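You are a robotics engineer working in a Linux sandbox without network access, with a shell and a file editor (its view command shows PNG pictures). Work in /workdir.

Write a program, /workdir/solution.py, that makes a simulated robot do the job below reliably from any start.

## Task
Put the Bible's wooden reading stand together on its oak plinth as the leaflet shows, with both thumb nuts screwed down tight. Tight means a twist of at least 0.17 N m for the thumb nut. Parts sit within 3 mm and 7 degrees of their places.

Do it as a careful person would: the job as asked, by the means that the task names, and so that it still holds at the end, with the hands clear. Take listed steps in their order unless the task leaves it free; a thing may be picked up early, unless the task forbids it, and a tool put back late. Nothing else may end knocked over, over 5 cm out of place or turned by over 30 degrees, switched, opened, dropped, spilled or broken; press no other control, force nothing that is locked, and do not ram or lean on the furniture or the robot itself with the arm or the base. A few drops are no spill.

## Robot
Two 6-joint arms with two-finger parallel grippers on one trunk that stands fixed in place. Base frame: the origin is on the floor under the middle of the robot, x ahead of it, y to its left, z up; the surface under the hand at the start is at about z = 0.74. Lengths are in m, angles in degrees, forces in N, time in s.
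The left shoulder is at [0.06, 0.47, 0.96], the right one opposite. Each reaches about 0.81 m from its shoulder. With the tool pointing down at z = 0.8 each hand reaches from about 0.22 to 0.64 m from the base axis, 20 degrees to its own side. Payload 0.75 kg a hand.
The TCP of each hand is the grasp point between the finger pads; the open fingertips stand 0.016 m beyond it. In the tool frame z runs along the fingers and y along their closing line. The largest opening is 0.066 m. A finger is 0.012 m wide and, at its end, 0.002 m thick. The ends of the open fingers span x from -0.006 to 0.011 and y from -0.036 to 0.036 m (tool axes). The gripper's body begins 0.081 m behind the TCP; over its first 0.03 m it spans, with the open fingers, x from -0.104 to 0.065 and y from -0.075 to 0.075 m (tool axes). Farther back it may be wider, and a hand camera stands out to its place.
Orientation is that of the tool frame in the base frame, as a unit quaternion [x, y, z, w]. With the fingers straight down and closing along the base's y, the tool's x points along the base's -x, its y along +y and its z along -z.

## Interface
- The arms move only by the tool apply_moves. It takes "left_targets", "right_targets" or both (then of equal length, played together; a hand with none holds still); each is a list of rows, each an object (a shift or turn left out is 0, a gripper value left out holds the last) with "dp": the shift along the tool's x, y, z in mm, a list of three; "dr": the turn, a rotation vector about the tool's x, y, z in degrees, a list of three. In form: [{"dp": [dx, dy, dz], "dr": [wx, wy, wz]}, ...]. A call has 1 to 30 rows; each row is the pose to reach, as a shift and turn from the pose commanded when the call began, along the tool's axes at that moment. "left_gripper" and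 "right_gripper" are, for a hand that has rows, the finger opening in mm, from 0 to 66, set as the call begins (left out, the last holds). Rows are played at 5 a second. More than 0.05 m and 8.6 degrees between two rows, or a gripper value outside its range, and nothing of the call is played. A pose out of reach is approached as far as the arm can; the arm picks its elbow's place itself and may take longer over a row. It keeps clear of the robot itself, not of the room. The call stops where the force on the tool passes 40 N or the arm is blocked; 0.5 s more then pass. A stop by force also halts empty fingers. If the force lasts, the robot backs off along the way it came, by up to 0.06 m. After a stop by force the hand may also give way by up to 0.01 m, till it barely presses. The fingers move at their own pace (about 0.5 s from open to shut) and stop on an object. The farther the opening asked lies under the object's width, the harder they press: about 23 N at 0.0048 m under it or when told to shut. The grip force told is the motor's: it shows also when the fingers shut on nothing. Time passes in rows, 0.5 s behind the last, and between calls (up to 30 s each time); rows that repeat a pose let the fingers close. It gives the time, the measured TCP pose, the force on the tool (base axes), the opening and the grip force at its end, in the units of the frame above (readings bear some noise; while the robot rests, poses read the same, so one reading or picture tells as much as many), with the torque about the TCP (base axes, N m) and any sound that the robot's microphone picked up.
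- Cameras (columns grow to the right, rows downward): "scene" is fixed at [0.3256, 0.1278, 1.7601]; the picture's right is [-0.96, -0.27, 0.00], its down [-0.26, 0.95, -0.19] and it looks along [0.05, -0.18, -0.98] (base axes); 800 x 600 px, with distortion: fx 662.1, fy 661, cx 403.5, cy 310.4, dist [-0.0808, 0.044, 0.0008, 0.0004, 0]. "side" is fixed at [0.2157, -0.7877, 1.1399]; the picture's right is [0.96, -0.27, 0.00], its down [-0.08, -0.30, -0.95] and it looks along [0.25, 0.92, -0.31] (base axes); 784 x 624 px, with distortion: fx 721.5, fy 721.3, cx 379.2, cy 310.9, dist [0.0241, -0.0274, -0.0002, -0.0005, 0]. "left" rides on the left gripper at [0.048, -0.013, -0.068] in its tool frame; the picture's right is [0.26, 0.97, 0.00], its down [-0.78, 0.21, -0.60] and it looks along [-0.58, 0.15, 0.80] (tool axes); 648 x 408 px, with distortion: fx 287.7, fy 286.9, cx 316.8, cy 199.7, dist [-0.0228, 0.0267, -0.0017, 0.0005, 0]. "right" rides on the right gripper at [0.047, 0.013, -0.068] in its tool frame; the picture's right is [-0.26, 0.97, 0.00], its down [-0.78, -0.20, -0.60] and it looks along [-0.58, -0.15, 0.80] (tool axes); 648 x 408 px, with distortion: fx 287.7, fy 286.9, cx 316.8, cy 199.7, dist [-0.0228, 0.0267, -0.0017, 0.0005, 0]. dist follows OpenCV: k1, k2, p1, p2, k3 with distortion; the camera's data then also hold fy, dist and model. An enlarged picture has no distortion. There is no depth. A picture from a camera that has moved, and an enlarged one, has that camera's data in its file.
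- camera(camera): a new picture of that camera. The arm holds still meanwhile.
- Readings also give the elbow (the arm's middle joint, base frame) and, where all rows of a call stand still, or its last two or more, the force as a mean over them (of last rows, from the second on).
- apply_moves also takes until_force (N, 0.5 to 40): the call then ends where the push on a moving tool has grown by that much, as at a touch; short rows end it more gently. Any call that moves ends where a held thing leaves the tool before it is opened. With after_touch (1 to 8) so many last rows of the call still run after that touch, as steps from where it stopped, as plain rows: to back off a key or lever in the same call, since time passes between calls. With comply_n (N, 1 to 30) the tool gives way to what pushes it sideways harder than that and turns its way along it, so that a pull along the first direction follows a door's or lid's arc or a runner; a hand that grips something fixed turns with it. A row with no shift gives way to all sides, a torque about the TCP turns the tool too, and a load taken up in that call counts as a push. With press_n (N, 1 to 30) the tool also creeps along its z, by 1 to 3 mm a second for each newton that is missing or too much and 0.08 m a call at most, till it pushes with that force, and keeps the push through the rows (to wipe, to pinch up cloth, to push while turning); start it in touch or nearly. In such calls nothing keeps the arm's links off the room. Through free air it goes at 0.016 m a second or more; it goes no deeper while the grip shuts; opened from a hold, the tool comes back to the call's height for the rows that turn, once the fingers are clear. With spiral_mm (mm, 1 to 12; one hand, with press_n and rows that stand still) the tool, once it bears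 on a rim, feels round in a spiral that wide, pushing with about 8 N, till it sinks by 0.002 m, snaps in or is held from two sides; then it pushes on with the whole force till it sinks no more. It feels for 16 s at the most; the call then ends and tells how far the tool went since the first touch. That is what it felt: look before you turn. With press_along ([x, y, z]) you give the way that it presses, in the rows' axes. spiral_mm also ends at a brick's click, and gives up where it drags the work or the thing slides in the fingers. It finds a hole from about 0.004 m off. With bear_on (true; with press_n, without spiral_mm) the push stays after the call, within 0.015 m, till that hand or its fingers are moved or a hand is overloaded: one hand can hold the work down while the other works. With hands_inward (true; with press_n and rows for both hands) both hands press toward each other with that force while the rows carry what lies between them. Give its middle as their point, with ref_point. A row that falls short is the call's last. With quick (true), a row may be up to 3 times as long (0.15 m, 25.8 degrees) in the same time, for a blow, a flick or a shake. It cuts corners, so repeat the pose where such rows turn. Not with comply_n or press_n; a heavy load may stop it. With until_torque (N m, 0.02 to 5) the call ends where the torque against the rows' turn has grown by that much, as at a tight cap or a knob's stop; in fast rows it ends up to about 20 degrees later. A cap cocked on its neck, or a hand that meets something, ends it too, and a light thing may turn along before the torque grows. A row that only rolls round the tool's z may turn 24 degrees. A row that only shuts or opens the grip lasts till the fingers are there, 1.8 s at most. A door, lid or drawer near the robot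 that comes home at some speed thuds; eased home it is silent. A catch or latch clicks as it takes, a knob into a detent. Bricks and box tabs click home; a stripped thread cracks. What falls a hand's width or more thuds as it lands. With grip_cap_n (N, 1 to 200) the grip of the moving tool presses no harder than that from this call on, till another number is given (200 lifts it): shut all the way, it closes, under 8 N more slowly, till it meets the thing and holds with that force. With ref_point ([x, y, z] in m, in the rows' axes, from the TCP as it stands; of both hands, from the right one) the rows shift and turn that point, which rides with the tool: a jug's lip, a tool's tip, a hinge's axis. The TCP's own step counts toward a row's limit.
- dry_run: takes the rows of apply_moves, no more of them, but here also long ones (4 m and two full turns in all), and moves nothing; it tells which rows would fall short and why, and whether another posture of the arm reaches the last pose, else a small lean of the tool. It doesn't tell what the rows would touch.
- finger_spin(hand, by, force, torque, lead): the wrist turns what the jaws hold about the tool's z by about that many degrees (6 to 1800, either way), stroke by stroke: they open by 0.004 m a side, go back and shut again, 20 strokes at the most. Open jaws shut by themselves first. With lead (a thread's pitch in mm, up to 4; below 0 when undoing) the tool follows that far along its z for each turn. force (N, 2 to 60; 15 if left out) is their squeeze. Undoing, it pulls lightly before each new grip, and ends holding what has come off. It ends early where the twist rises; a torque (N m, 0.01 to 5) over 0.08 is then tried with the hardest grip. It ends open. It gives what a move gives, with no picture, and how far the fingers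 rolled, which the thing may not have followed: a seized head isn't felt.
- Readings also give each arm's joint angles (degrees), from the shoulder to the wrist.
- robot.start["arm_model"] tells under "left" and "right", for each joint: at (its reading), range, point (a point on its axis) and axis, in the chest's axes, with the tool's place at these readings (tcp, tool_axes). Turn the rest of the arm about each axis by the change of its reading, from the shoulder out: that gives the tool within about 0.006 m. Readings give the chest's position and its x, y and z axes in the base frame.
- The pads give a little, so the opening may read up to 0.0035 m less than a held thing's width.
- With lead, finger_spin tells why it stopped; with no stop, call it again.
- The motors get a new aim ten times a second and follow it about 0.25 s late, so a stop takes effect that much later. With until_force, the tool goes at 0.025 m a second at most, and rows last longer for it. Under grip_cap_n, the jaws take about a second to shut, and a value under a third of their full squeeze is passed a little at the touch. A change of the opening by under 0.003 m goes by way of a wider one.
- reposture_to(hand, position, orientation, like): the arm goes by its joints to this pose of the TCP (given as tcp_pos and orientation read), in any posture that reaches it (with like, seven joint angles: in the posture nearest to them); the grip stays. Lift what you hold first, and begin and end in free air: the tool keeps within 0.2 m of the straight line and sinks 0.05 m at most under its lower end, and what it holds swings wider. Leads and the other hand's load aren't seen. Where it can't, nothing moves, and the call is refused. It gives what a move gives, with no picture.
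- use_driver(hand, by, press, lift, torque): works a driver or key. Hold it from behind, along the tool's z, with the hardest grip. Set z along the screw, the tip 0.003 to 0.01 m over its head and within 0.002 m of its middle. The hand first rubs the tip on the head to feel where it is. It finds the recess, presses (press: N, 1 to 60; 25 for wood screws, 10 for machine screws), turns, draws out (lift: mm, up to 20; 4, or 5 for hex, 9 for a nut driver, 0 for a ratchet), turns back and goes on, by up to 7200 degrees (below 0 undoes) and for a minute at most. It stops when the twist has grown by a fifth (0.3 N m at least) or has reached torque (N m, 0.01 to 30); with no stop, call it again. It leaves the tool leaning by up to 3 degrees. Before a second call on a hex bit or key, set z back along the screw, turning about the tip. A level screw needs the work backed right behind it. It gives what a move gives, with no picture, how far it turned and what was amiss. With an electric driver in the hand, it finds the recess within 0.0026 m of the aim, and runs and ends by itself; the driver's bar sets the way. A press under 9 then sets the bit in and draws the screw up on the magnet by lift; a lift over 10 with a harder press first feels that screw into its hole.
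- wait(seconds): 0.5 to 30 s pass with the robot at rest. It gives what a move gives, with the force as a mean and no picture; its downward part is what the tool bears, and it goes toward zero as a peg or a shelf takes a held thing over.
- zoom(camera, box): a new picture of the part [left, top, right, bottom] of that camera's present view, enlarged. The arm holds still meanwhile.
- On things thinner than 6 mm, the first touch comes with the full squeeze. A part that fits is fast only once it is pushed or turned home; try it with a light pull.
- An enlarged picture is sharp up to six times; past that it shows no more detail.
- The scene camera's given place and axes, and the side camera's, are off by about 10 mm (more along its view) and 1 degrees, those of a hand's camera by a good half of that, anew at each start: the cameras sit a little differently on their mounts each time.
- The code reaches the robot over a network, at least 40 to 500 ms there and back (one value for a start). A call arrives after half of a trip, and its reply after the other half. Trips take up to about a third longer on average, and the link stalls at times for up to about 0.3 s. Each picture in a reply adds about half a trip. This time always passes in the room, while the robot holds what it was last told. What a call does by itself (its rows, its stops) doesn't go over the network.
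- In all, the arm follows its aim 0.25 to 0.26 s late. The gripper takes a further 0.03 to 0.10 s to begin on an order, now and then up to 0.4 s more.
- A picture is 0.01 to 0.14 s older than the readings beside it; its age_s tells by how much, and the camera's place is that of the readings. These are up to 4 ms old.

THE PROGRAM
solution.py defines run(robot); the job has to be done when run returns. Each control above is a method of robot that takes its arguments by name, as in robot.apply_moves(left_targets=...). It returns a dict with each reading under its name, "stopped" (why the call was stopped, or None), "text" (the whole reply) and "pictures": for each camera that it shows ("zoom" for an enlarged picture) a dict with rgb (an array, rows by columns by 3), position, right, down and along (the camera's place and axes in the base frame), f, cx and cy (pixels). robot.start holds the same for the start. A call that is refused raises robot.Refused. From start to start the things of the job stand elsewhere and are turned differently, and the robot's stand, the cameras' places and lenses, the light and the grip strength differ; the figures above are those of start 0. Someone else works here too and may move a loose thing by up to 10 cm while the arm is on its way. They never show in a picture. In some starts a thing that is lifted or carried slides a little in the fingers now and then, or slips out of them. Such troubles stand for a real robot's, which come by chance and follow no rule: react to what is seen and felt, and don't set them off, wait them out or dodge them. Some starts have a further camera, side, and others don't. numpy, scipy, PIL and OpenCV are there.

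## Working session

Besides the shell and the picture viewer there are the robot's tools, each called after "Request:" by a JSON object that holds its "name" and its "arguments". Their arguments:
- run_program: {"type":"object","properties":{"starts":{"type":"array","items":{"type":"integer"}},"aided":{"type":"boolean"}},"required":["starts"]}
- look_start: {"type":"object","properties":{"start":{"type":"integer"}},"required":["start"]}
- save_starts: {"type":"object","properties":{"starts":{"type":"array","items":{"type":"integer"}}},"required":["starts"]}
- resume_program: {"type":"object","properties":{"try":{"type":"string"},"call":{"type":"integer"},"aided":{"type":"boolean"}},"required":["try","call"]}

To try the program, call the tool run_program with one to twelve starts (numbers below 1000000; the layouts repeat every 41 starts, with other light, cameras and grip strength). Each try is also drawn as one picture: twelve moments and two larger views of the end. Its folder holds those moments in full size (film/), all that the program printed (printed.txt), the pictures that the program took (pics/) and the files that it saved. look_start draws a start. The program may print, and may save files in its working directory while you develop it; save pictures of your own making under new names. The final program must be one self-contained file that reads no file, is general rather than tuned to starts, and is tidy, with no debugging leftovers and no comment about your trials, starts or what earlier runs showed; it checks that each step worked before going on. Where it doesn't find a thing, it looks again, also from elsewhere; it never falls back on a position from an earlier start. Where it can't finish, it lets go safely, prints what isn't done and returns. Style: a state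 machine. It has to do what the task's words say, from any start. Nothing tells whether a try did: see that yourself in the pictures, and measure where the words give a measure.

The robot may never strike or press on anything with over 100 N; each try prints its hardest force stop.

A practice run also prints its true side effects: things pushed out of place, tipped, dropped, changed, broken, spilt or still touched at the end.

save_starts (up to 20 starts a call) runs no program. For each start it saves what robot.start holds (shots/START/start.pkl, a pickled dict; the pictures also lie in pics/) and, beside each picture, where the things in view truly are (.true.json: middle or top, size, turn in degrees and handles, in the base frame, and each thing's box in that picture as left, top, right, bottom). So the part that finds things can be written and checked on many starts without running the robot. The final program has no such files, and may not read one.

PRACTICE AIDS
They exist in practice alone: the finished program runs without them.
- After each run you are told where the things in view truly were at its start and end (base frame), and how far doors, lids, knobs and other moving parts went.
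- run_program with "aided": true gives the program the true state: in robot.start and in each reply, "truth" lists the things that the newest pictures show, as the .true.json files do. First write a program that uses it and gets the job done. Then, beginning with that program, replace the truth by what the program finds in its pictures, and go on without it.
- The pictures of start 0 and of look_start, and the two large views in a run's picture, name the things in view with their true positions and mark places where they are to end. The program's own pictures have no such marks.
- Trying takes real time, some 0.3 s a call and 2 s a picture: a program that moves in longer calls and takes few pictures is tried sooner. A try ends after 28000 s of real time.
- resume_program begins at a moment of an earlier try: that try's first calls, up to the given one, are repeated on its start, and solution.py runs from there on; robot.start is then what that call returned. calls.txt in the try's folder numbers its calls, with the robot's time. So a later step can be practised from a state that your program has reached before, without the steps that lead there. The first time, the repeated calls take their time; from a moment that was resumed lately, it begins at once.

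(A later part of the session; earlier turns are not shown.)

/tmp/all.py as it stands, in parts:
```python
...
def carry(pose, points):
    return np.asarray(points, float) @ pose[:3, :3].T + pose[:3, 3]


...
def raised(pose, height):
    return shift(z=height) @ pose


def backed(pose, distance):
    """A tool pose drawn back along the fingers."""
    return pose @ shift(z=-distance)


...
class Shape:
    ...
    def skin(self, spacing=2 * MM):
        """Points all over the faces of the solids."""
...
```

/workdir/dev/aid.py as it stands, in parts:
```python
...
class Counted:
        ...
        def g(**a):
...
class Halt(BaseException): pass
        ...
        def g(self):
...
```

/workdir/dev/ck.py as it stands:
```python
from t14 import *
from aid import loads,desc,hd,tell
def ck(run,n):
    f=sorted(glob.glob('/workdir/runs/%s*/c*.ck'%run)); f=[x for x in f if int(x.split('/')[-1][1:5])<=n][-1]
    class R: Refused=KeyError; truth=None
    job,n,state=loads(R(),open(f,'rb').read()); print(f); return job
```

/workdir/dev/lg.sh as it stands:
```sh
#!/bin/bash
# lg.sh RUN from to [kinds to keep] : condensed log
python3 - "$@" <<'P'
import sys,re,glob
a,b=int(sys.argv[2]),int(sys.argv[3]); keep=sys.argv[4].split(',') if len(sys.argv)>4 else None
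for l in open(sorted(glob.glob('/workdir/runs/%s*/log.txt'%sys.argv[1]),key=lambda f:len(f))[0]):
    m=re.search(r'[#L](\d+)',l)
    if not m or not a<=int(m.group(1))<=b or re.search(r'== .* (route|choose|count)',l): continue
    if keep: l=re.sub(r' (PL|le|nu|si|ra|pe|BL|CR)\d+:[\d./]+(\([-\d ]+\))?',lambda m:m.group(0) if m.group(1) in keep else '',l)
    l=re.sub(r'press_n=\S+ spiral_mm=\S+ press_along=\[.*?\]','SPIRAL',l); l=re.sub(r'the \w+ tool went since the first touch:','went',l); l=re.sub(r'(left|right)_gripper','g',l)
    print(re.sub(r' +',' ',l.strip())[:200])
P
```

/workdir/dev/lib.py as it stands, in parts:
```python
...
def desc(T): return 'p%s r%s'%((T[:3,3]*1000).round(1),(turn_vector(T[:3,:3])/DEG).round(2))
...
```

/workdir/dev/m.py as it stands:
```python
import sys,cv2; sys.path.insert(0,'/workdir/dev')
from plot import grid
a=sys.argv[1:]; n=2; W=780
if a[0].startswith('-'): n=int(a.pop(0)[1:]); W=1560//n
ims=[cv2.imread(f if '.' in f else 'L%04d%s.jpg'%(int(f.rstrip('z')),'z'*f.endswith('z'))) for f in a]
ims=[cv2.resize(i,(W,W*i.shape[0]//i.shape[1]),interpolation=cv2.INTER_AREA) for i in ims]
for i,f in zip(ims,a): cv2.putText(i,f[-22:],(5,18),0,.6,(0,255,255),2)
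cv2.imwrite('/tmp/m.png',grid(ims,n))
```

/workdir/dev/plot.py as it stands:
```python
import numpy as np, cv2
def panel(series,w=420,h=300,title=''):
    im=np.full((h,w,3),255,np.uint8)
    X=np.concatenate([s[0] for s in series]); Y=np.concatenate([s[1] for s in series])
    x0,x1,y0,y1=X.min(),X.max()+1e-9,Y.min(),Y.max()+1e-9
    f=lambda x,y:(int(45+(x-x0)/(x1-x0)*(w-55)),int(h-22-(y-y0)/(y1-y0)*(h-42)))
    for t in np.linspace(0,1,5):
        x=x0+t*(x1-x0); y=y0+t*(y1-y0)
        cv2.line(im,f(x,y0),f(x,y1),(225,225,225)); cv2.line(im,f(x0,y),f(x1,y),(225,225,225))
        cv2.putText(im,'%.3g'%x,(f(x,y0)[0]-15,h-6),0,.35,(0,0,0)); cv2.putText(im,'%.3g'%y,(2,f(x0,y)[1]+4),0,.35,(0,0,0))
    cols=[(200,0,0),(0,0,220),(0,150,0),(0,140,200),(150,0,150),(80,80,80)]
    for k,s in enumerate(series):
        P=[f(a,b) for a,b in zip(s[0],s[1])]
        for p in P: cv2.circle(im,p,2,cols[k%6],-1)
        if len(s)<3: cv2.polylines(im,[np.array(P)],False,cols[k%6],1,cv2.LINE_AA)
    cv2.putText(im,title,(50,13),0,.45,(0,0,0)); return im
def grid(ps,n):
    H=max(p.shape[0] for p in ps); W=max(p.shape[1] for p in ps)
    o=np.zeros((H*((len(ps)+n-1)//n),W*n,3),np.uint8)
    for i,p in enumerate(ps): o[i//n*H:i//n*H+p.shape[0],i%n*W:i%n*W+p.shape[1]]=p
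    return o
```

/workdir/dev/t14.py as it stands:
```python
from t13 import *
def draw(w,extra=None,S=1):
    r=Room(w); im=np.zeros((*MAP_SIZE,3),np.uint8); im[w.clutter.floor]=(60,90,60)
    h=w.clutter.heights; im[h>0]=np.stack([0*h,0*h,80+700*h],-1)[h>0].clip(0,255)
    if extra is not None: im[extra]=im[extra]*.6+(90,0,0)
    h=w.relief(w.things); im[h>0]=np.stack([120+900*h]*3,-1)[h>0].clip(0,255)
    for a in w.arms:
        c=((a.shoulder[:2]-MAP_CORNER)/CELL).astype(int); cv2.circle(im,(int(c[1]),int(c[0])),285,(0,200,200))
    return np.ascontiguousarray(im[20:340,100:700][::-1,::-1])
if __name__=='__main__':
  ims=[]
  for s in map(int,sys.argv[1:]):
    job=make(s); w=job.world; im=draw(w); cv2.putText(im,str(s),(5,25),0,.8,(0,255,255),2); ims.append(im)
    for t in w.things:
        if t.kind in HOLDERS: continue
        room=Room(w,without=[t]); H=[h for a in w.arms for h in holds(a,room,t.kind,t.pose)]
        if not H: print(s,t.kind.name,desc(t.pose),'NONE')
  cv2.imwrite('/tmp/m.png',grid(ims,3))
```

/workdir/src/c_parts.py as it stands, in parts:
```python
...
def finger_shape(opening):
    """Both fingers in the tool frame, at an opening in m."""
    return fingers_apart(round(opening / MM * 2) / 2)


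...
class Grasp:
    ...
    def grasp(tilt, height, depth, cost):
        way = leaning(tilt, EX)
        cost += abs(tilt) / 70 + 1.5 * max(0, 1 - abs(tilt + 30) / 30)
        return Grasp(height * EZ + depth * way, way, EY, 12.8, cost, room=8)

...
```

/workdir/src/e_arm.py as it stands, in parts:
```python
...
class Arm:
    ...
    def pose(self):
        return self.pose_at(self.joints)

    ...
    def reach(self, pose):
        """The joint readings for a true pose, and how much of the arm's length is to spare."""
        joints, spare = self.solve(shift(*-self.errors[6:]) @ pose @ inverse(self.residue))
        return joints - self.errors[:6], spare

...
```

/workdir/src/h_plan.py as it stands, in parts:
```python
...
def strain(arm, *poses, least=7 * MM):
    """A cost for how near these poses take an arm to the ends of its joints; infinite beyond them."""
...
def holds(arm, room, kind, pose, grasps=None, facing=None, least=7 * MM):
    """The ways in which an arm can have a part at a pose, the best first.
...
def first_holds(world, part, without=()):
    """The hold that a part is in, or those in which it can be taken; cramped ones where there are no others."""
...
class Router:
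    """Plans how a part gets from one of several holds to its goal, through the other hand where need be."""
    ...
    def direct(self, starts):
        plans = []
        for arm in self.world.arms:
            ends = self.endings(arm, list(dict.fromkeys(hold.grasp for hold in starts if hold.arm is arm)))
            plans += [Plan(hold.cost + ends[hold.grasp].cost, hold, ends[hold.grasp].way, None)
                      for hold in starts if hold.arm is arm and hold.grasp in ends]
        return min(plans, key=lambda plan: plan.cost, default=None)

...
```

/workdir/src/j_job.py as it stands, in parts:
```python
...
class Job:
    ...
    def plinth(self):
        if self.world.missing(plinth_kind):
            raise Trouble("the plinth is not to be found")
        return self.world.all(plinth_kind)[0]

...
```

```bash
cd /workdir; cat src/d_fit.py
```

```text
# ----------------------------------------------- fitting shapes to pictures

class Slack:
    """What is unknown about a pose: shifts along and turns round three axes at a pivot."""

    def __init__(self, pivot, millimetres, degrees, axes=np.eye(3)):
        self.pivot, self.axes = np.array(pivot, float), axes
        self.scale = np.diag(np.r_[np.ones(3) * millimetres * MM, np.ones(3) * degrees * DEG])
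        self.value, self.doubt = np.zeros(6), np.eye(6)

    def motion(self):
        step = self.scale @ self.value
        rotation = turn(self.axes @ step[3:])
        return frame(rotation, self.pivot + self.axes @ step[:3] - rotation @ self.pivot)

    def effect(self, points, gradients):
        """How the measures with these gradients at these points change with each unknown."""
        arms = points - carry(self.motion(), self.pivot)
        return np.hstack([gradients @ self.axes, np.cross(arms, gradients) @ self.axes]) @ self.scale


class Placed:
    """Something with a guessed pose, moved by its slacks from the first to the last."""

    def __init__(self, guess, slacks=()):
        self.guess, self.slacks = guess, list(slacks)

    @property
    def pose(self):
        pose = self.guess
        for slack in self.slacks:
            pose = slack.motion() @ pose
        return pose


class Body(Placed):
    """A shape in the room. One that is not measured only hides others."""

    def __init__(self, shape, guess, slacks=(), measured=True, margin=0.0):
        super().__init__(guess, slacks)
        self.shape, self.measured, self.margin = shape, measured, margin
        self.support, self.seen = 0.0, 0.0


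def camera_pose(picture):
    axes = np.array([picture["right"], picture["down"], picture["along"]], float).T
    return rigid(frame(axes, picture["position"]))


class View(Placed):
    """A picture, with the pose that its camera is thought to have."""

    def __init__(self, picture, guess=None, slacks=(), mat=None):
        super().__init__(camera_pose(picture) if guess is None else guess, slacks)
        self.mat = mat
        self.focal = np.array([picture["f"], picture.get("fy", picture["f"])], float)
        self.centre = np.array([picture["cx"], picture["cy"]], float)
        self.distortion = np.array(picture.get("dist", np.zeros(5)), float)
        self.rgb = cv2.GaussianBlur(np.asarray(picture["rgb"], np.float32), (0, 0), 0.6)
        self.size = np.array(self.rgb.shape[1::-1])

    def pixels(self, local):
        """Pixels of points given in the camera's frame; far off for those out of its field."""
        depth = np.maximum(local[..., 2], 1e-4)
        x, y = local[..., 0] / depth, local[..., 1] / depth
        k1, k2, p1, p2, k3 = self.distortion
        r2 = np.minimum(x * x + y * y, 2.5)
        radial = 1 + r2 * (k1 + r2 * (k2 + r2 * k3))
        bent = np.stack([x * radial + 2 * p1 * x * y + p2 * (r2 + 2 * x * x),
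                         y * radial + 2 * p2 * x * y + p1 * (r2 + 2 * y * y)], -1)
        return np.clip(bent * self.focal + self.centre, -1e4, 1e4)

    def project(self, points):
        return self.pixels(carry(inverse(self.pose), points))

    def inside(self, pixels, border=3):
        return np.all((pixels >= border) & (pixels <= self.size - 1 - border), axis=-1)

    def sample(self, pixels):
        pixels = pixels.astype(np.float32)
        return cv2.remap(self.rgb, pixels[..., 0], pixels[..., 1], cv2.INTER_LINEAR,
                         borderMode=cv2.BORDER_REPLICATE)

    def read(self, image, points, outside):
        """The values of an image of this view at points in the room."""
        return self.at(image, self.project(points), outside)

    def at(self, image, pixels, outside):
        u, v = np.moveaxis(np.clip(pixels.round().astype(int), 0, self.size - 1), -1, 0)
        return np.where(self.inside(pixels, 0), image[v, u], outside)

    def covered(self, bodies, border=0):
        """Where the picture shows these bodies."""
        mask = np.zeros(self.size[::-1], np.uint8)
        for body in bodies:
            placing = inverse(self.pose) @ body.pose
            for *_, corners in body.shape.solids:
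                local = carry(placing, corners)
                if local[:, 2].max() > 0.005:
                    cv2.fillConvexPoly(mask, cv2.convexHull(self.pixels(local).round().astype(np.int32)), 1)
        return grown(mask, border) > 0

    def mat_tone(self):
        """The mat's colour: the least red of the large areas on the table."""
        xs, ys = np.meshgrid(np.arange(0.3, 0.7, 0.004), np.arange(-0.6, 0.4, 0.004))
        pixels = self.project(np.stack([xs, ys, np.full_like(xs, TABLE)], -1))
        tone = tones(self.sample(pixels))[self.inside(pixels)]
        tone = tone[tone[:, 2] > np.percentile(tone[:, 2], 75) - 0.6]
        middle = np.median(tone[tone[:, 0] <= np.percentile(tone[:, 0], 20)], axis=0)
        for _ in range(5):
            spread = np.linalg.norm((tone - middle)[:, :2], axis=1)
            middle = np.median(tone[spread <= max(0.04, np.percentile(spread, 5))], axis=0)
        return middle

    def materials(self):
        """Each pixel's material, by its hue round the grey point beside the mat's colour."""
        tone = tones(self.rgb) - self.mat
        red, yellow = tone[..., 0] - 0.12, tone[..., 1] + 0.045
        hue, strength = np.arctan2(yellow, red) / DEG, np.hypot(red, yellow)
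        grey = np.where(tone[..., 2] > -0.4, WHITE, BLACK)
        return np.select([strength < 0.06, (hue > 112) | (hue < -165), strength < np.where(grey == BLACK, 0.13, 0.08),
                          hue > 67, hue > 43, hue > -20], [grey, MAT, grey, BRASS, OAK, WALNUT], grey)

    def greys(self):
        """Where the picture has no colour, as on the robot itself, with a small border."""
        return grown(cv2.medianBlur((self.materials >= WHITE).astype(np.uint8), 3), 2) > 0

    def shows(self, material):
        """Where the picture may show a material; glare leaves brass almost white."""
        return (self.materials == material) | ((material == BRASS) & (self.rgb[..., :2].min(-1) > 245))

    def colour_match(self, body, others):
        """The share of a body's picture that has its colour."""
        eye = self.pose[:3, 3]
        points = carry(body.pose, body.shape.skin(4 * MM))[::1 + len(body.shape.skin(4 * MM)) // 400]
        points = points[cast(eye, points, others)[0] > 1]
        found = self.read(self.shows(body.shape.material), points, -1)
        return float(np.sum(found == 1) / (np.sum(found >= 0) + 1e-9))


def grown(image, radius):
    return cv2.dilate(image, cv2.getStructuringElement(cv2.MORPH_ELLIPSE, (2 * radius + 1,) * 2))


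def tones(rgb):
    """Colours as (log red/green, log green/blue, log brightness)."""
    logs = np.log(rgb + 8)
    return np.stack([logs[..., 0] - logs[..., 1], logs[..., 1] - logs[..., 2],
                     np.log(rgb.mean(-1) + 8)], -1)


def cast(eye, targets, bodies, shrink=0.0):
    """For rays from eye through targets: the first hit's range (1 at the target), material, normal."""
    reach = np.full(len(targets), np.inf)
    material = np.full(len(targets), MAT)
    normal = np.zeros((len(targets), 3))
    for body in bodies:
        pose = body.pose
        origin = carry(inverse(pose), eye)
        rays = (targets - eye) @ pose[:3, :3]
        ways = unit(rays)
        for planes, middle, radius, stuff, _ in body.shape.solids:
            offset = middle - origin
            near = np.flatnonzero(offset @ offset - (ways @ offset) ** 2 < (radius + body.margin) ** 2)
            if not len(near):
                continue
            slopes = rays[near] @ planes[:, :3].T + 1e-12
            ranges = -(planes[:, :3] @ origin + planes[:, 3] + shrink - body.margin) / slopes
            entries = np.where(slopes < 0, ranges, -np.inf)
            entry = entries.max(1)
            hit = (entry < np.where(slopes > 0, ranges, np.inf).min(1)) & (entry > 0) & (entry < reach[near])
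            reach[near[hit]], material[near[hit]] = entry[hit], stuff
            normal[near[hit]] = planes[entries[hit].argmax(1), :3] @ pose[:3, :3].T
    return reach, material, normal


class Edges:
    """The model edges that a view should show, and the picture's edges near each of them."""

    CHOICES = 4

    def __init__(self, view, bodies, slacks, radius):
        self.view = view
        camera = view.pose
        eye = camera[:3, 3]
        parts = []
        for index, body in enumerate(bodies):
            if body.measured:
                pose = body.pose
                points, tangents, pits = body.shape.edges(carry(inverse(pose), eye))
                parts.append(np.hstack([carry(pose, points), tangents @ pose[:3, :3].T,
                                        pits @ pose[:3, :3].T, np.full((len(points), 1), index)]))
        arms = [body for body in bodies if body.shape.material == BLACK and not body.measured]
        things = [body for body in bodies if body not in arms]
        table = np.vstack(parts + [np.zeros((0, 10))])
        table = table[view.inside(view.project(table[:, :3]))]
        table = table[cast(eye, table[:, :3], things, 0.25 * MM)[0] > 1]
        points, tangents, pits = table[:, :3], table[:, 3:6], table[:, 6:9]
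        distance = np.linalg.norm(points - eye, axis=1)
        outward = np.cross(unit(points - eye), tangents)
        squareness = np.linalg.norm(outward, axis=1)
        outward = unit(outward)
        aside = outward * np.maximum(0.7 * MM, 1.5 * distance / view.focal[0])[:, None]
        far_a, stuff_a, normal_a = cast(eye, points - aside, things)
        far_b, stuff_b, normal_b = cast(eye, points + aside, things)
        by_arm = ((cast(eye, points - aside, arms)[0] < far_a) | (cast(eye, points + aside, arms)[0] < far_b))

        contrast = COLOURS[stuff_b] - COLOURS[stuff_a]
        differ = stuff_a != stuff_b
        pit = np.sum(pits * outward, 1)
        is_pit = ~differ & (np.abs(pit) > 0.15) & (stuff_a != MAT)
        gap = np.abs(np.minimum(far_a, 9) - np.minimum(far_b, 9)) * distance
        crease = ~differ & (stuff_a != MAT) & ((np.sum(normal_a * normal_b, 1) < 0.75) | (gap > 15 * MM))
        contrast[is_pit] = np.outer(-np.sign(pit[is_pit]), (0, 0, 0.3))
        weight = np.select([differ, is_pit, crease], [1.0, 0.6, 0.4]) * np.clip(squareness * 1.5, 0, 1)
        own = np.array([body.shape.material for body in bodies])[table[:, 9].astype(int)]
        weight[((stuff_a == BLACK) | (stuff_b == BLACK)) != (own == BLACK)] = 0
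        if arms:
            weight[by_arm & view.read(view.greys, points, True)] = 0
        weight[(own == BLACK) & ~differ] = 0
        weight[np.minimum(far_a, far_b) < 1 - 8 * MM / distance] = 0

        tops = [np.isin(stuff, (OAK, WALNUT)) & (normal[:, 2] > 0.95)
                for stuff, normal in ((stuff_a, normal_a), (stuff_b, normal_b))]
        glossy = (tops[0] | tops[1]) & (eye[2] - points[:, 2] < 0.75 * distance)

        keep = weight > 0.1
        points, tangents, outward = points[keep], tangents[keep], outward[keep]
        self.points, self.outward, self.weight, self.contrast = points, outward, weight[keep], contrast[keep]
        self.owner, self.shiny, self.glossy = table[keep, 9].astype(int), own[keep] == BRASS, glossy[keep]
        self.by_arm = by_arm[keep]  # where the arm's rough outline leaves open whether the edge shows
        self.pixels = view.project(points)
        self.along = unit(view.project(points + 1e-4 * tangents) - self.pixels)
        self.normal = self.along[:, ::-1] * (1, -1)
        growth = np.sum((view.project(points + 1e-4 * outward) - self.pixels) * self.normal, 1) / 1e-4
        self.normal *= np.sign(growth)[:, None]
        gradients = outward * np.abs(growth)[:, None]
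        self.jacobian = np.zeros((len(points), 6 * len(slacks)))
        for k, slack in enumerate(slacks):
            sign = np.array([(slack in body.slacks) - (slack in view.slacks) for body in bodies])
            self.jacobian[:, 6 * k:6 * k + 6] = slack.effect(points, gradients) * sign[self.owner, None]
        self.offsets, self.strengths = self.search(radius)

    def search(self, radius):
        if not len(self.points):
            return np.zeros((0, self.CHOICES)), np.zeros((0, self.CHOICES))
        steps = np.arange(-radius - 3, radius + 4)
        line = self.pixels[:, None] + steps[:, None] * self.normal[:, None]
        rgb = sum(self.view.sample(line + t * self.along[:, None]) for t in (-2, -1, 0, 1, 2)) / 5
        tone = tones(rgb)
        glare = self.shiny[:, None] * np.clip((rgb[..., 0] - 235) / 18, 0, 1)
        tone[..., 1] += glare * np.maximum(0.7 - tone[..., 1], 0)
        slope = np.linalg.norm(rgb[:, 2:] - rgb[:, :-2], axis=2)
        before, here, after = slope[:, 1:-3], slope[:, 2:-2], slope[:, 3:-1]
        peak = (here >= before) & (here > after) & self.view.inside(line[:, 3:-3])
        refined = steps[3:-3] + 0.5 * (before - after) / np.minimum(before - 2 * here + after, -1e-6)
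        change = (tone[:, 6:] + tone[:, 5:-1] - tone[:, :-6] - tone[:, 1:-5]) / 2
        sharp = tone[:, 4:-2, 2] - tone[:, 2:-4, 2]
        trust = np.where(np.abs(self.contrast[:, 2:]) > 0.7, (1, 1, 0.3), (1, 1, 0.08))
        template = self.contrast * trust
        match = np.einsum("nsc,nc->ns", change, template) / (np.sum(template * self.contrast, 1) + 1e-9)[:, None]
        coloured = np.abs(self.contrast[:, :2]).sum(1) > 0
        shading = np.where(self.contrast[:, 2:] == 0, np.abs(sharp), sharp * np.sign(self.contrast[:, 2:]))
        strength = np.where(coloured[:, None], np.minimum(match * 1.6, 1) * np.minimum(here / 14, 1),
                            (shading - 0.03) / 0.14)
        washed_out = 0.7 * self.glossy[:, None] * np.clip((np.abs(sharp) - 0.03) / 0.14, 0, 1)
        strength = np.clip(strength, washed_out, 1) * peak
        if self.by_arm.any():
            strength[self.by_arm] *= ~self.view.at(self.view.greys, line[self.by_arm, 3:-3], True)
        rank = strength * (0.7 + 0.3 * here / (here.max(1, keepdims=True) + 1e-9))
        best = np.argsort(-rank * (1 - 0.3 * np.abs(steps[3:-3]) / radius), axis=1)[:, :self.CHOICES]
        return np.take_along_axis(refined * peak, best, 1), np.take_along_axis(rank, best, 1)


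def settle(jacobian, weight, offsets, strengths, values, starts, widths):
    """Pulls each start to the nearest pose at which model and picture edges meet; gives the best."""
    size = len(values)
    steps = starts - values
    for width in widths:
        misses = offsets - (steps @ jacobian.T)[:, :, None]
        votes = strengths * np.exp(-0.5 * np.minimum((misses / width) ** 2, 40))
        total = votes.sum(2)
        miss = (votes * misses).sum(2) / total.clip(1e-9)
        trust = weight * total / (total + 0.2) / (2 * width ** 2)
        information = (jacobian.T * trust[:, None]) @ jacobian + np.eye(size)
        pull = (trust * miss) @ jacobian - (values + steps)
        steps = steps + np.linalg.solve(information, pull[:, :, None])[:, :, 0]
    misses = offsets - (steps @ jacobian.T)[:, :, None]
    agreement = (strengths * np.exp(-0.5 * np.minimum((misses / max(1.5, widths[-1])) ** 2, 40))).max(2)
    best = np.argmax(agreement @ weight - 0.7 * np.sum((values + steps) ** 2, 1))
    return values + steps[best], agreement[best], information[best]


def fit(sights, radius=30):
    """Moves the slacks of (view, bodies) pairs till the shapes lie on the pictures' edges.

    Each body is left with how much of its edges was in sight (seen) and the share
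    of those that the pictures bear out (support). A long thing's sides fit anywhere
    along it, so its support is never much more than that of its ends.
    """
    bodies = list(dict.fromkeys(body for _, shown in sights for body in shown))
    slacks = list(dict.fromkeys(s for placed in [view for view, _ in sights] + bodies for s in placed.slacks))
    random = np.random.default_rng(1)
    for reach in [r for r in (radius, radius // 2) if r > 8] + [8, 4]:
        found = [Edges(view, shown, slacks, reach) for view, shown in sights]
        jacobian, weight, offsets, strengths, outward, by_arm = (
            np.concatenate([getattr(edges, name) for edges in found])
            for name in ("jacobian", "weight", "offsets", "strengths", "outward", "by_arm"))
        values = np.concatenate([slack.value for slack in slacks])
        starts = values[None]
        if reach > 8 and len(weight):
            scatter = random.normal(size=(15, len(values)))
            moved = np.sqrt(np.mean((scatter @ jacobian.T) ** 2))
            starts = np.vstack([starts, values + scatter * min(1.2, 0.45 * reach / (moved + 1e-9))])
        widths = np.geomspace(reach / 3.5, max(0.9, reach / 14), 9)
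        values, agreement, information = settle(jacobian, weight, offsets, strengths, values, starts, widths)
        doubt = np.linalg.inv(information)
        for k, slack in enumerate(slacks):
            own = slice(6 * k, 6 * k + 6)
            slack.value, slack.doubt = values[own], doubt[own, own]
    owners = np.array([bodies.index(shown[k]) for edges, (_, shown) in zip(found, sights) for k in edges.owner])
    for index, body in enumerate(bodies):
        mine = ~by_arm & (owners == index)
        body.seen = float(weight[mine].sum())
        overall = float(agreement[mine] @ weight[mine]) / (body.seen + 1e-9)
        ends = weight[mine] * (outward[mine] @ body.pose[:3, 0]) ** 2
        body.support = min(overall, 0.13 + float(agreement[mine] @ ends + 3 * overall) / (ends.sum() + 3))
```

```bash
cd /workdir/dev; ./lg.sh 038_start43 672 720 pe | cut -c1-200 | grep -v ' n2 r' | head -60; cd ../runs/038_start43; python3 ../../dev/m.py -2 678 684 695 706
```

```text
#675 1197s n2 l [404.5 12.8 949.1] F[ 4 -4 -2] o11.4 tz-0.15
#676 1199s n2 l [405.6 13.8 948.4] F[ 4 -4 -4] o28.4 tz-0.11 g=28.8
#677 1202s n11 l [ 406.6 71.5 1017.3] F[ 13 -10 -1] o28.4 tz0.12
#679 1208s n19 l [ 328.4 580.2 1032.1] F[11 4 3] o28.4 tz-0.01
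L680 r ok 1.5s pe34:0.76/0.9(-1 -0 3) HOLD p[10.4 0.1 22.1] r[ 0.19 -133.17 -0.47]
== #680 1208s/1326s hand_over pe l[-2 0 53 t58 c5.3] at p[399.8 5.5 889.1] r[ 4.19 4.57 -89.75]
#681 1214s n4 r [399.9 -7. 906.6] F[14 11 -5] o11.4 tz0.34
L682 r ok 1.3s pe34:0.76/0.9(-1 -2 3) HOLD p[10.3 0. 21.8] r[ 0.16 -133.26 -0.39]
#683 1219s n19 l [403.6 70.6 990.3] F[-10 7 0] o28.4 tz-0.26 g=28.8
L684 l NO 2.0s pe1:0.80/0.9(-1 -1 2) pe101:0.90/0.6(-0 -1 0)
!! #684 TROUBLE the left camera does not show the page peg where it should be
== #684 1219s/1337s recover pe
#685 1226s n19 l [ 330. 578.5 1030.7] F[9 3 2] o28.4 tz0.03
== #687 1227s/1342s search pe
L689 S ok 2.6s pe8:0.66/1.0(-1 -1 2) pe37:0.90/0.8(0 -1 -0)
L690 S ok 2.8s
L691 S ok 1.8s pe12:0.70/1.0(-1 -1 1)
== #691 1227s/1352s make_way pe
== #691 1227s/1356s hand_over pe l[-2 0 53 t58 c5.3] at p[399.8 5.5 889.4] r[ 4.05 4.39 -89.78]
L693 r ok 1.4s pe34:0.78/0.9(-1 -1 2) HOLD p[10.4 0.1 22. ] r[ 0.09 -133.28 -0.26]
#694 1242s n19 l [403.8 69.5 992.7] F[-9 7 -1] o28.4 tz-0.30 g=28.8
L695 l NO 2.8s pe2:0.99/0.9(-1 -2 1) pe102:0.90/0.5(0 -1 -0)
!! #695 TROUBLE the left camera does not show the page peg where it should be
== #695 1242s/1367s recover pe
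#696 1249s n19 l [ 328.3 580.9 1030. ] F[11 3 2] o28.4 tz-0.02
== #698 1250s/1373s search pe
L700 S ok 2.9s pe7:0.73/0.9(-1 -2 2) pe37:0.89/0.7(0 -1 -0)
L701 S ok 2.2s
L702 S ok 1.9s pe11:0.71/1.0(-1 -1 2)
== #702 1250s/1382s make_way pe
== #702 1250s/1386s hand_over pe l[-2 0 53 t58 c5.3] at p[399.8 5.4 889. ] r[ 4.14 4.25 -89.88]
L704 r ok 1.6s pe34:0.77/0.9(-1 -1 2) HOLD p[10.4 0.1 22. ] r[ 0.02 -133.06 -0.12]
#705 1266s n19 l [404.6 72.7 992.6] F[-10 7 0] o28.4 tz-0.25 g=28.8
L706 l NO 1.4s pe2:0.95/0.9(0 -1 2) pe99:0.90/0.5(1 -1 -0)
!! #706 TROUBLE the left camera does not show the page peg where it should be
== #706 1266s/1396s recover pe
#707 1272s n19 l [ 326.7 580.7 1030.6] F[7 2 0] o28.4 tz0.02
== #709 1273s/1401s search pe
L711 S ok 2.3s pe6:0.72/1.0(-1 -1 2) pe37:0.84/0.7(0 -1 -0)
L712 S ok 2.1s
L713 S ok 2.1s pe11:0.75/1.0(0 -1 1)
== #713 1273s/1410s make_way pe
== #713 1273s/1410s lay_down pe
#714 1285s n24 r [345.3 -46.9 788. ] F[ -5 -15 4] o11.4 tz0.17
L716 r ok 2.1s pe34:0.80/0.8(-2 1 1) HOLD p[10.5 0. 22.4] r[ -0. -133.27 0.07]
#717 1289s n3 r [348. -47.5 766.6] F[ -3 -12 5] o11.4 tz-0.13[ WARN:0@0.015] global loadsave.cpp:275 findDecoder imread_('L0678.jpg'): can't open/read file: check file path/integrity
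Traceback (most recent call last):
  File "/workdir/runs/038_start43/../../dev/m.py", line 6, in <module>
    ims=[cv2.resize(i,(W,W*i.shape[0]//i.shape[1]),interpolation=cv2.INTER_AREA) for i in ims]
                           ^^^^^^^
AttributeError: 'NoneType' object has no attribute 'shape'
```

View /tmp/m.png

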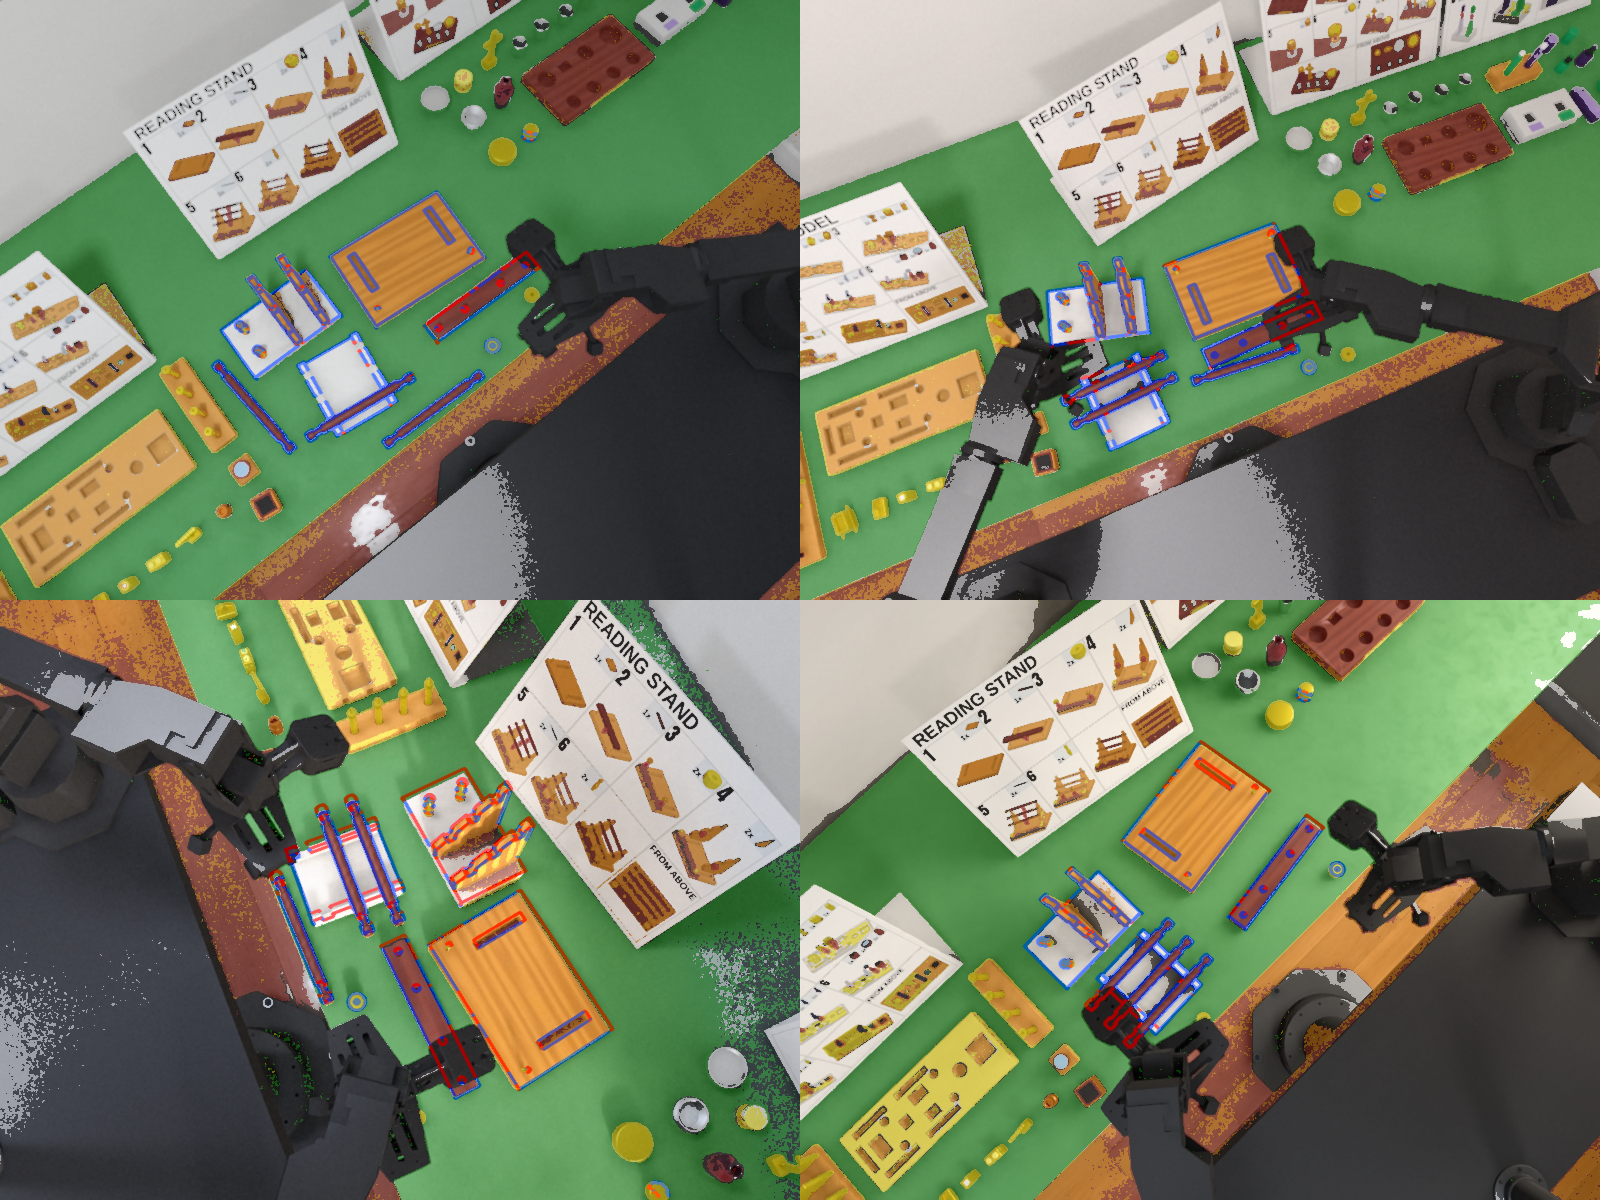

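```bash
cd /workdir/dev; ./lg.sh 038_start43 645 680 pe | cut -c1-200 | grep -v '^#' ; cd ../runs/038_start43; python3 ../../dev/m.py -2 682 684; python3 -c "
import cv2; i=cv2.imread('/tmp/m.png'); print(i.shape); cv2.imwrite('/tmp/m.png',cv2.resize(i,None,fx=.75,fy=.75,interpolation=cv2.INTER_AREA))"
```

```text
L649 l ok 5.0s pe135:0.84/0.7(-0 -2 -0)
== #649 1145s/1248s check pe
== #649 1145s/1251s approach pe l[-1 0 53 t35 c3.2]
L652 l ok 1.2s pe112:0.95/0.9(-2 1 0)
== #652 1157s/1261s pick pe
L654 l ok 1.4s pe112:0.93/0.9(-2 1 0)
L661 l ok 1.3s pe87:0.94/0.9(-2 0 -0) HOLD p[-4. -0.2 61. ] r[ 0.4 144.38 1.19]
== #661 1169s/1275s hand_over pe r[1 0 23 t48 c2.5] at p[399.7 -1.8 886.1] r[ -5.29 -4.44 -90.45]
L664 l ok 2.1s pe90:0.71/0.8(1 -1 0) pe112:0.92/0.6(0 -1 -0) HOLD p[-4.9 -0.5 63. ] r[ 0.29 145.13 0.62]
L666 r ok 1.9s pe60:0.94/1.0(-1 -0 -0) pe57:0.86/0.5(-1 -4 0)
L668 r ok 2.1s pe38:0.95/1.0(-2 -0 2) pe14:1.00/0.2(-1 -4 0)
L680 r ok 1.5s pe34:0.76/0.9(-1 -0 3) HOLD p[10.4 0.1 22.1] r[ 0.19 -133.17 -0.47]
== #680 1208s/1326s hand_over pe l[-2 0 53 t58 c5.3] at p[399.8 5.5 889.1] r[ 4.19 4.57 -89.75]
(491, 1560, 3)
```

View /tmp/m.png

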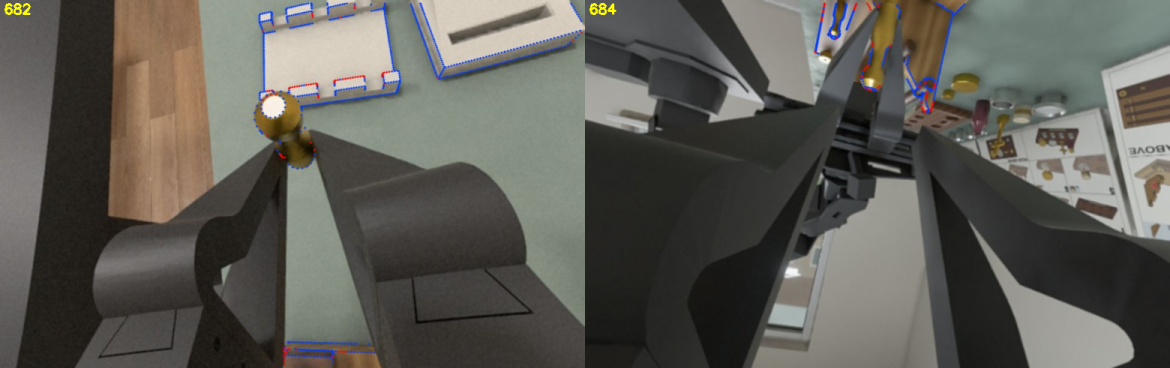

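```bash
cd /workdir/dev; cat > /tmp/q.py <<'E'
from ck import *
job=ck('038_start43',680); w=job.world; p=job.part
R=Router(w,p,job.plinth.pose@job.goal); st=first_holds(w,p); print(R.direct(st))
arm=p.carrier; g=st[0].grasp
for way in p.kind.alike:
    tool=R.goal@way@g.pose
    j,sp=arm.reach(tool)
    s=strain(arm,tool,raised(tool,.037),backed(tool,.06),least=.022)
    if s<np.inf:
        f,pa=finger_shape(g.opening).skin(6*MM),PALM.skin(12*MM)
        print(round(s,1),(j/DEG).round(),round(sp/MM),'fing',[round(R.room.gap(carry(backed(tool,b),f),FINE)/MM,1) for b in(0,.02,.05)],'palm',[round(R.room.gap(carry(backed(tool,b),pa),NEAR)/MM,1) for b in(0,.02,.05)])
print(desc(arm.grasp.pose),desc(g.pose))
print([ (round(h.cost,1)) for h in holds(arm,R.room,p.kind,R.goal,[arm.grasp],R.facing,.022)])
E
./py /tmp/q.py
```

```text
/workdir/runs/038_start43/c0680_hand_over.ck
None
0.0 [  8.  26. 137.  89.  46.  22.] 331 fing [-5.4, 6.4, 26.0] palm [1.9, 27.4, 47.9]
0.0 [  7.  29. 129.  70.  52.  28.] 291 fing [-15.9, -2.3, 15.3] palm [-25.1, 3.2, 47.9]
0.0 [  8.  32. 120.  56.  60.  31.] 251 fing [-28.1, -20.3, -5.9] palm [-55.0, -50.4, -20.0]
0.0 [ 10.  36. 111.  45.  69.  31.] 213 fing [-43.2, -38.2, -29.1] palm [-84.0, -52.0, -38.5]
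0.0 [ 13.  40. 102.  36.  77.  28.] 179 fing [-34.4, -45.9, -40.9] palm [-126.6, -92.1, -57.6]
0.0 [17. 43. 94. 28. 84. 24.] 150 fing [-33.4, -46.1, -34.2] palm [-133.8, -99.3, -57.8]
0.1 [21. 46. 87. 21. 91. 19.] 127 fing [-41.6, -43.3, -41.7] palm [-95.5, -67.2, -39.2]
0.4 [26. 49. 82. 14. 96. 12.] 111 fing [-33.7, -45.8, -35.1] palm [-105.9, -75.0, -39.4]
0.5 [30. 50. 79.  6. 99.  5.] 101 fing [-35.0, -46.7, -34.2] palm [-117.4, -103.1, -53.7]
0.6 [ 35.  50.  78.  -2. 100.  -4.] 100 fing [-33.9, -26.3, -30.5] palm [-117.7, -111.9, -100.3]
0.5 [ 39.  50.  80.  -9.  98. -12.] 105 fing [-28.4, -20.6, -7.6] palm [-108.0, -100.0, -83.8]
0.2 [ 44.  48.  84. -17.  94. -19.] 118 fing [-14.5, -8.5, 3.4] palm [-75.0, -47.4, -21.7]
0.0 [ 48.  45.  90. -24.  88. -25.] 137 fing [-1.4, 11.3, 32.9] palm [-34.5, -20.5, 10.7]
0.0 [ 52.  42.  98. -32.  81. -30.] 163 fing [-14.9, -7.2, 3.1] palm [-34.2, -13.5, 34.9]
0.0 [ 56.  38. 106. -40.  73. -33.] 195 fing [-17.0, -11.3, 4.3] palm [0.9, 27.4, 47.9]
0.0 [ 58.  34. 115. -50.  64. -34.] 231 fing [-1.4, 12.4, 33.1] palm [13.7, 27.4, 47.9]
0.0 [ 60.  30. 124. -62.  56. -33.] 270 fing [-1.4, 12.4, 33.1] palm [-39.2, -37.5, -40.7]
0.0 [ 60.  27. 133. -78.  49. -29.] 311 fing [-1.3, 12.5, 49.9] palm [-57.1, -61.2, -46.9]
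0.0 [  58.   24.  141. -101.   44.  -21.] 350 fing [-1.3, 12.5, 65.3] palm [-63.2, -61.5, -47.1]
0.1 [  52.   23.  148. -128.   42.  -11.] 383 fing [-1.3, 12.5, 50.1] palm [-63.3, -61.6, -47.1]
0.4 [  43.   22.  153. -157.   43.   -5.] 404 fing [-1.3, 12.5, 33.1] palm [-60.4, -60.6, -47.1]
0.3 [ 20.  22. 151. 143.  42.   4.] 396 fing [-1.2, 7.8, 22.0] palm [13.7, 27.4, 47.9]
0.0 [ 12.  23. 145. 114.  42.  13.] 368 fing [-1.2, 9.8, 21.8] palm [13.7, 27.4, 47.9]
p[ 9.8  0.  26.6] r[  -0. -132.   -0.] p[10.4  0.1 22.1] r[   0.19 -133.17   -0.47]
[np.float64(2.5), np.float64(2.8), np.float64(2.8)]
```

```bash
cd /workdir/dev; ./lg.sh 038_start46 425 500 nu,le | cut -c1-170 | awk 'NR<75'
```

```text
#425 663s n15 r [ 449.4 -316.6 793. ] F[-3 -1 2] o36.4 tz0.09
L426 r ok 1.0s le123:0.85/0.4(2 -5 -0) nu66:0.83/0.8(3 -4 1)
#427 665s n2 r [ 449.8 -316.8 792.9] F[-3 0 1] o23.3 tz0.08 g=0.0
#428 671s n28 r [ 444.6 -305.3 792.8] F[2 2 0] o1.2 tz-0.11 until_torque=0.16 stopped in row 24 (right hand): the torque grew by the amount asked
#429 672s n1 r [ 444.6 -305.4 792.8] F[1 3 1] o0.0 tz0.15
#430 672s n1 r [ 444.6 -305.4 792.8] F[1 3 0] o0.0 tz0.09
#431 673s n1 r [ 444.6 -305.4 792.8] F[3 3 0] o0.0 tz0.11
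#432 674s n1 r [ 444.6 -305.4 792.8] F[-1 1 0] o0.0 tz0.04
#433 675s n1 r [ 444.5 -305.3 792.8] F[0 3 0] o0.0 tz0.08
#434 676s n1 r [ 444.5 -305.3 792.8] F[2 4 1] o0.0 tz0.09
#435 677s n1 r [ 444.5 -305.3 792.8] F[-2 2 0] o0.0 tz-0.07
#436 678s n1 r [ 444.7 -305.1 792.8] F[ 2 4 -1] o0.0 tz0.11
#437 679s n1 r [ 444.7 -305. 792.8] F[2 4 0] o0.0 tz0.07
#438 680s n1 r [ 444.8 -305. 792.9] F[0 2 0] o0.0 tz0.06
#439 680s n1 r [ 444.8 -305. 792.9] F[3 4 0] o0.0 tz0.13
#440 681s n1 r [ 444.9 -305. 792.9] F[-3 3 0] o0.0 tz-0.05
#441 682s n1 r [ 445.2 -304.5 792.6] F[6 4 0] o0.0 tz0.11
#442 683s n1 r [ 445.3 -304.5 792.7] F[ 3 2 -2] o0.0 tz-0.04
#443 684s n1 r [ 445.3 -304.5 792.8] F[-2 2 0] o0.0 tz0.11
#444 685s n1 r [ 445.4 -304.5 792.8] F[2 4 1] o0.0 tz-0.04
#445 686s n1 r [ 445.3 -304.6 793. ] F[-1 2 0] o0.0 tz0.12
#446 686s n1 r [ 445.5 -304.6 793. ] F[1 3 0] o0.0 tz-0.05
#447 687s n1 r [ 445.7 -304.4 793.1] F[-2 2 0] o0.0 tz0.06
#448 688s n1 r [ 445.8 -304.6 793.4] F[2 3 1] o0.0 tz-0.06
#449 689s n1 r [ 445.7 -304.8 793.6] F[-3 0 -1] o0.0 tz0.00
#450 690s n1 r [ 446. -304.8 793.7] F[-2 3 2] o0.0 tz-0.03
#451 691s n1 r [ 446.1 -304.9 793.8] F[-2 1 1] o0.0 tz-0.05
#452 692s n1 r [ 446.1 -304.9 793.9] F[ 2 4 -1] o0.0 tz0.15
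#453 693s n1 r [ 446.3 -304.7 793.9] F[6 3 2] o0.0 tz-0.01
#454 694s n2 r [ 445.1 -301.8 793.7] F[2 2 1] o36.0 tz-0.08 g=36.0
#455 698s n14 r [ 447.7 -311. 793.3] F[2 1 0] o36.0 tz0.10
#456 699s n2 r [ 451.5 -321.6 793.2] F[ 3 0 -1] o36.0 tz-0.09
#457 700s n2 r [ 449.5 -319.3 792.4] F[5 1 3] o36.0 tz0.00
#458 701s n2 r [ 449.2 -318.8 792.3] F[-3 -2 2] o36.0 tz0.06
#459 702s n2 r [ 448.7 -318.4 792.2] F[-3 -2 1] o0.0 tz0.06 g=0.0
!! #459 TROUBLE the fingers do not find the thumb nut
== #459 702s/733s recover nu
#460 703s n2 r [ 448.6 -318.3 792.1] F[0 1 1] o0.0 tz0.09
#461 705s n2 r [ 448.3 -317.7 791.9] F[-2 -1 1] o41.8 tz0.06 g=42.0
#462 707s n7 r [ 446.2 -318.4 838.7] F[ 0 0 -8] o41.8 tz0.03
#463 713s n28 r [ 329.5 -567.8 1025.1] F[ 9 -2 0] o41.8 tz0.06
#464 714s n2 r [ 321.2 -573. 1030.2] F[ 9 -3 2] o41.8 tz0.04
== #464 714s/738s search nu
L466 S ok 1.6s le250:0.08/0.7(2 -4 -0) nu58:0.07/0.5(3 -5 1)
L467 S ok 2.4s
L468 S ok 3.7s
L469 S NO 3.6s nu0:0.00/0.0(1 -8 0)
L470 S ok 3.0s
== #471 714s/756s make_way nu
== #471 714s/756s check le
== #471 714s/756s screw nu
#472 726s n14 r [ 479.8 -299.6 829. ] F[-11 -5 2] o39.9 tz0.04 g=40.0
L473 r ok 1.1s le113:0.60/0.8(2 -4 0) nu61:0.86/0.8(3 -5 2)
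#474 728s n5 r [ 482.3 -298.5 793.5] F[4 2 4] o39.9 tz-0.04
#475 730s n9 r [ 481.9 -299.5 791.2] F[0 1 3] o39.9 tz0.02
L476 r ok 1.6s le112:0.63/0.8(2 -4 0) nu67:0.81/0.8(2 -5 1)
#477 732s n2 r [ 481.9 -299.4 791.4] F[14 5 -6] o39.9 tz0.02
#478 733s n2 r [ 481.3 -299.6 793. ] F[13 6 -6] o39.9 tz0.03
#479 734s n2 r [ 481.2 -299.5 793.1] F[ 8 4 -2] o23.5 tz-0.05 g=0.0
#480 736s n28 r [ 481.5 -301.3 793.3] F[0 0 0] o22.8 tz-0.11 until_torque=0.16 stopped in row 3 (right hand): the torque grew by the amount asked
#481 736s n1 r [ 481.5 -301.2 793.3] F[-5 -3 0] o22.8 tz0.22
#482 737s n1 r [ 481.5 -301.2 793.2] F[ 1 -1 2] o22.8 tz0.38
#483 738s n1 r [ 481.4 -301.3 793.2] F[ 1 -1 2] o22.8 tz0.40
#484 739s n2 r [ 481.1 -300.4 793.1] F[-1 0 1] o35.7 tz-0.06 g=36.0
#485 740s n2 r [ 480.8 -299.7 793. ] F[1 0 0] o35.7 tz-0.06
#486 741s n2 r [ 481.1 -298.5 793.1] F[4 2 1] o41.7 tz0.01 g=42.0
#487 743s n5 r [ 478.8 -299. 818.8] F[-1 -1 -8] o41.7 tz0.04
L488 r ok 1.5s le143:0.77/0.7(3 -5 -0) nu61:0.89/0.8(4 -5 1)
== #488 743s/775s check nu
== #488 743s/775s approach nu r[-3 0 12 t0 c0.0]
#489 745s n2 r [ 478.3 -298.4 826.4] F[ 0 -1 -8] o41.7 tz-0.02
#490 748s n11 r [ 424.3 -528. 822.1] F[12 -2 -4] o41.7 tz0.00 g=42.0
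L491 r ok 1.0s nu58:0.74/1.0(2 -8 0)
L492 r ok 1.4s nu58:0.75/1.0(3 -8 0)
```

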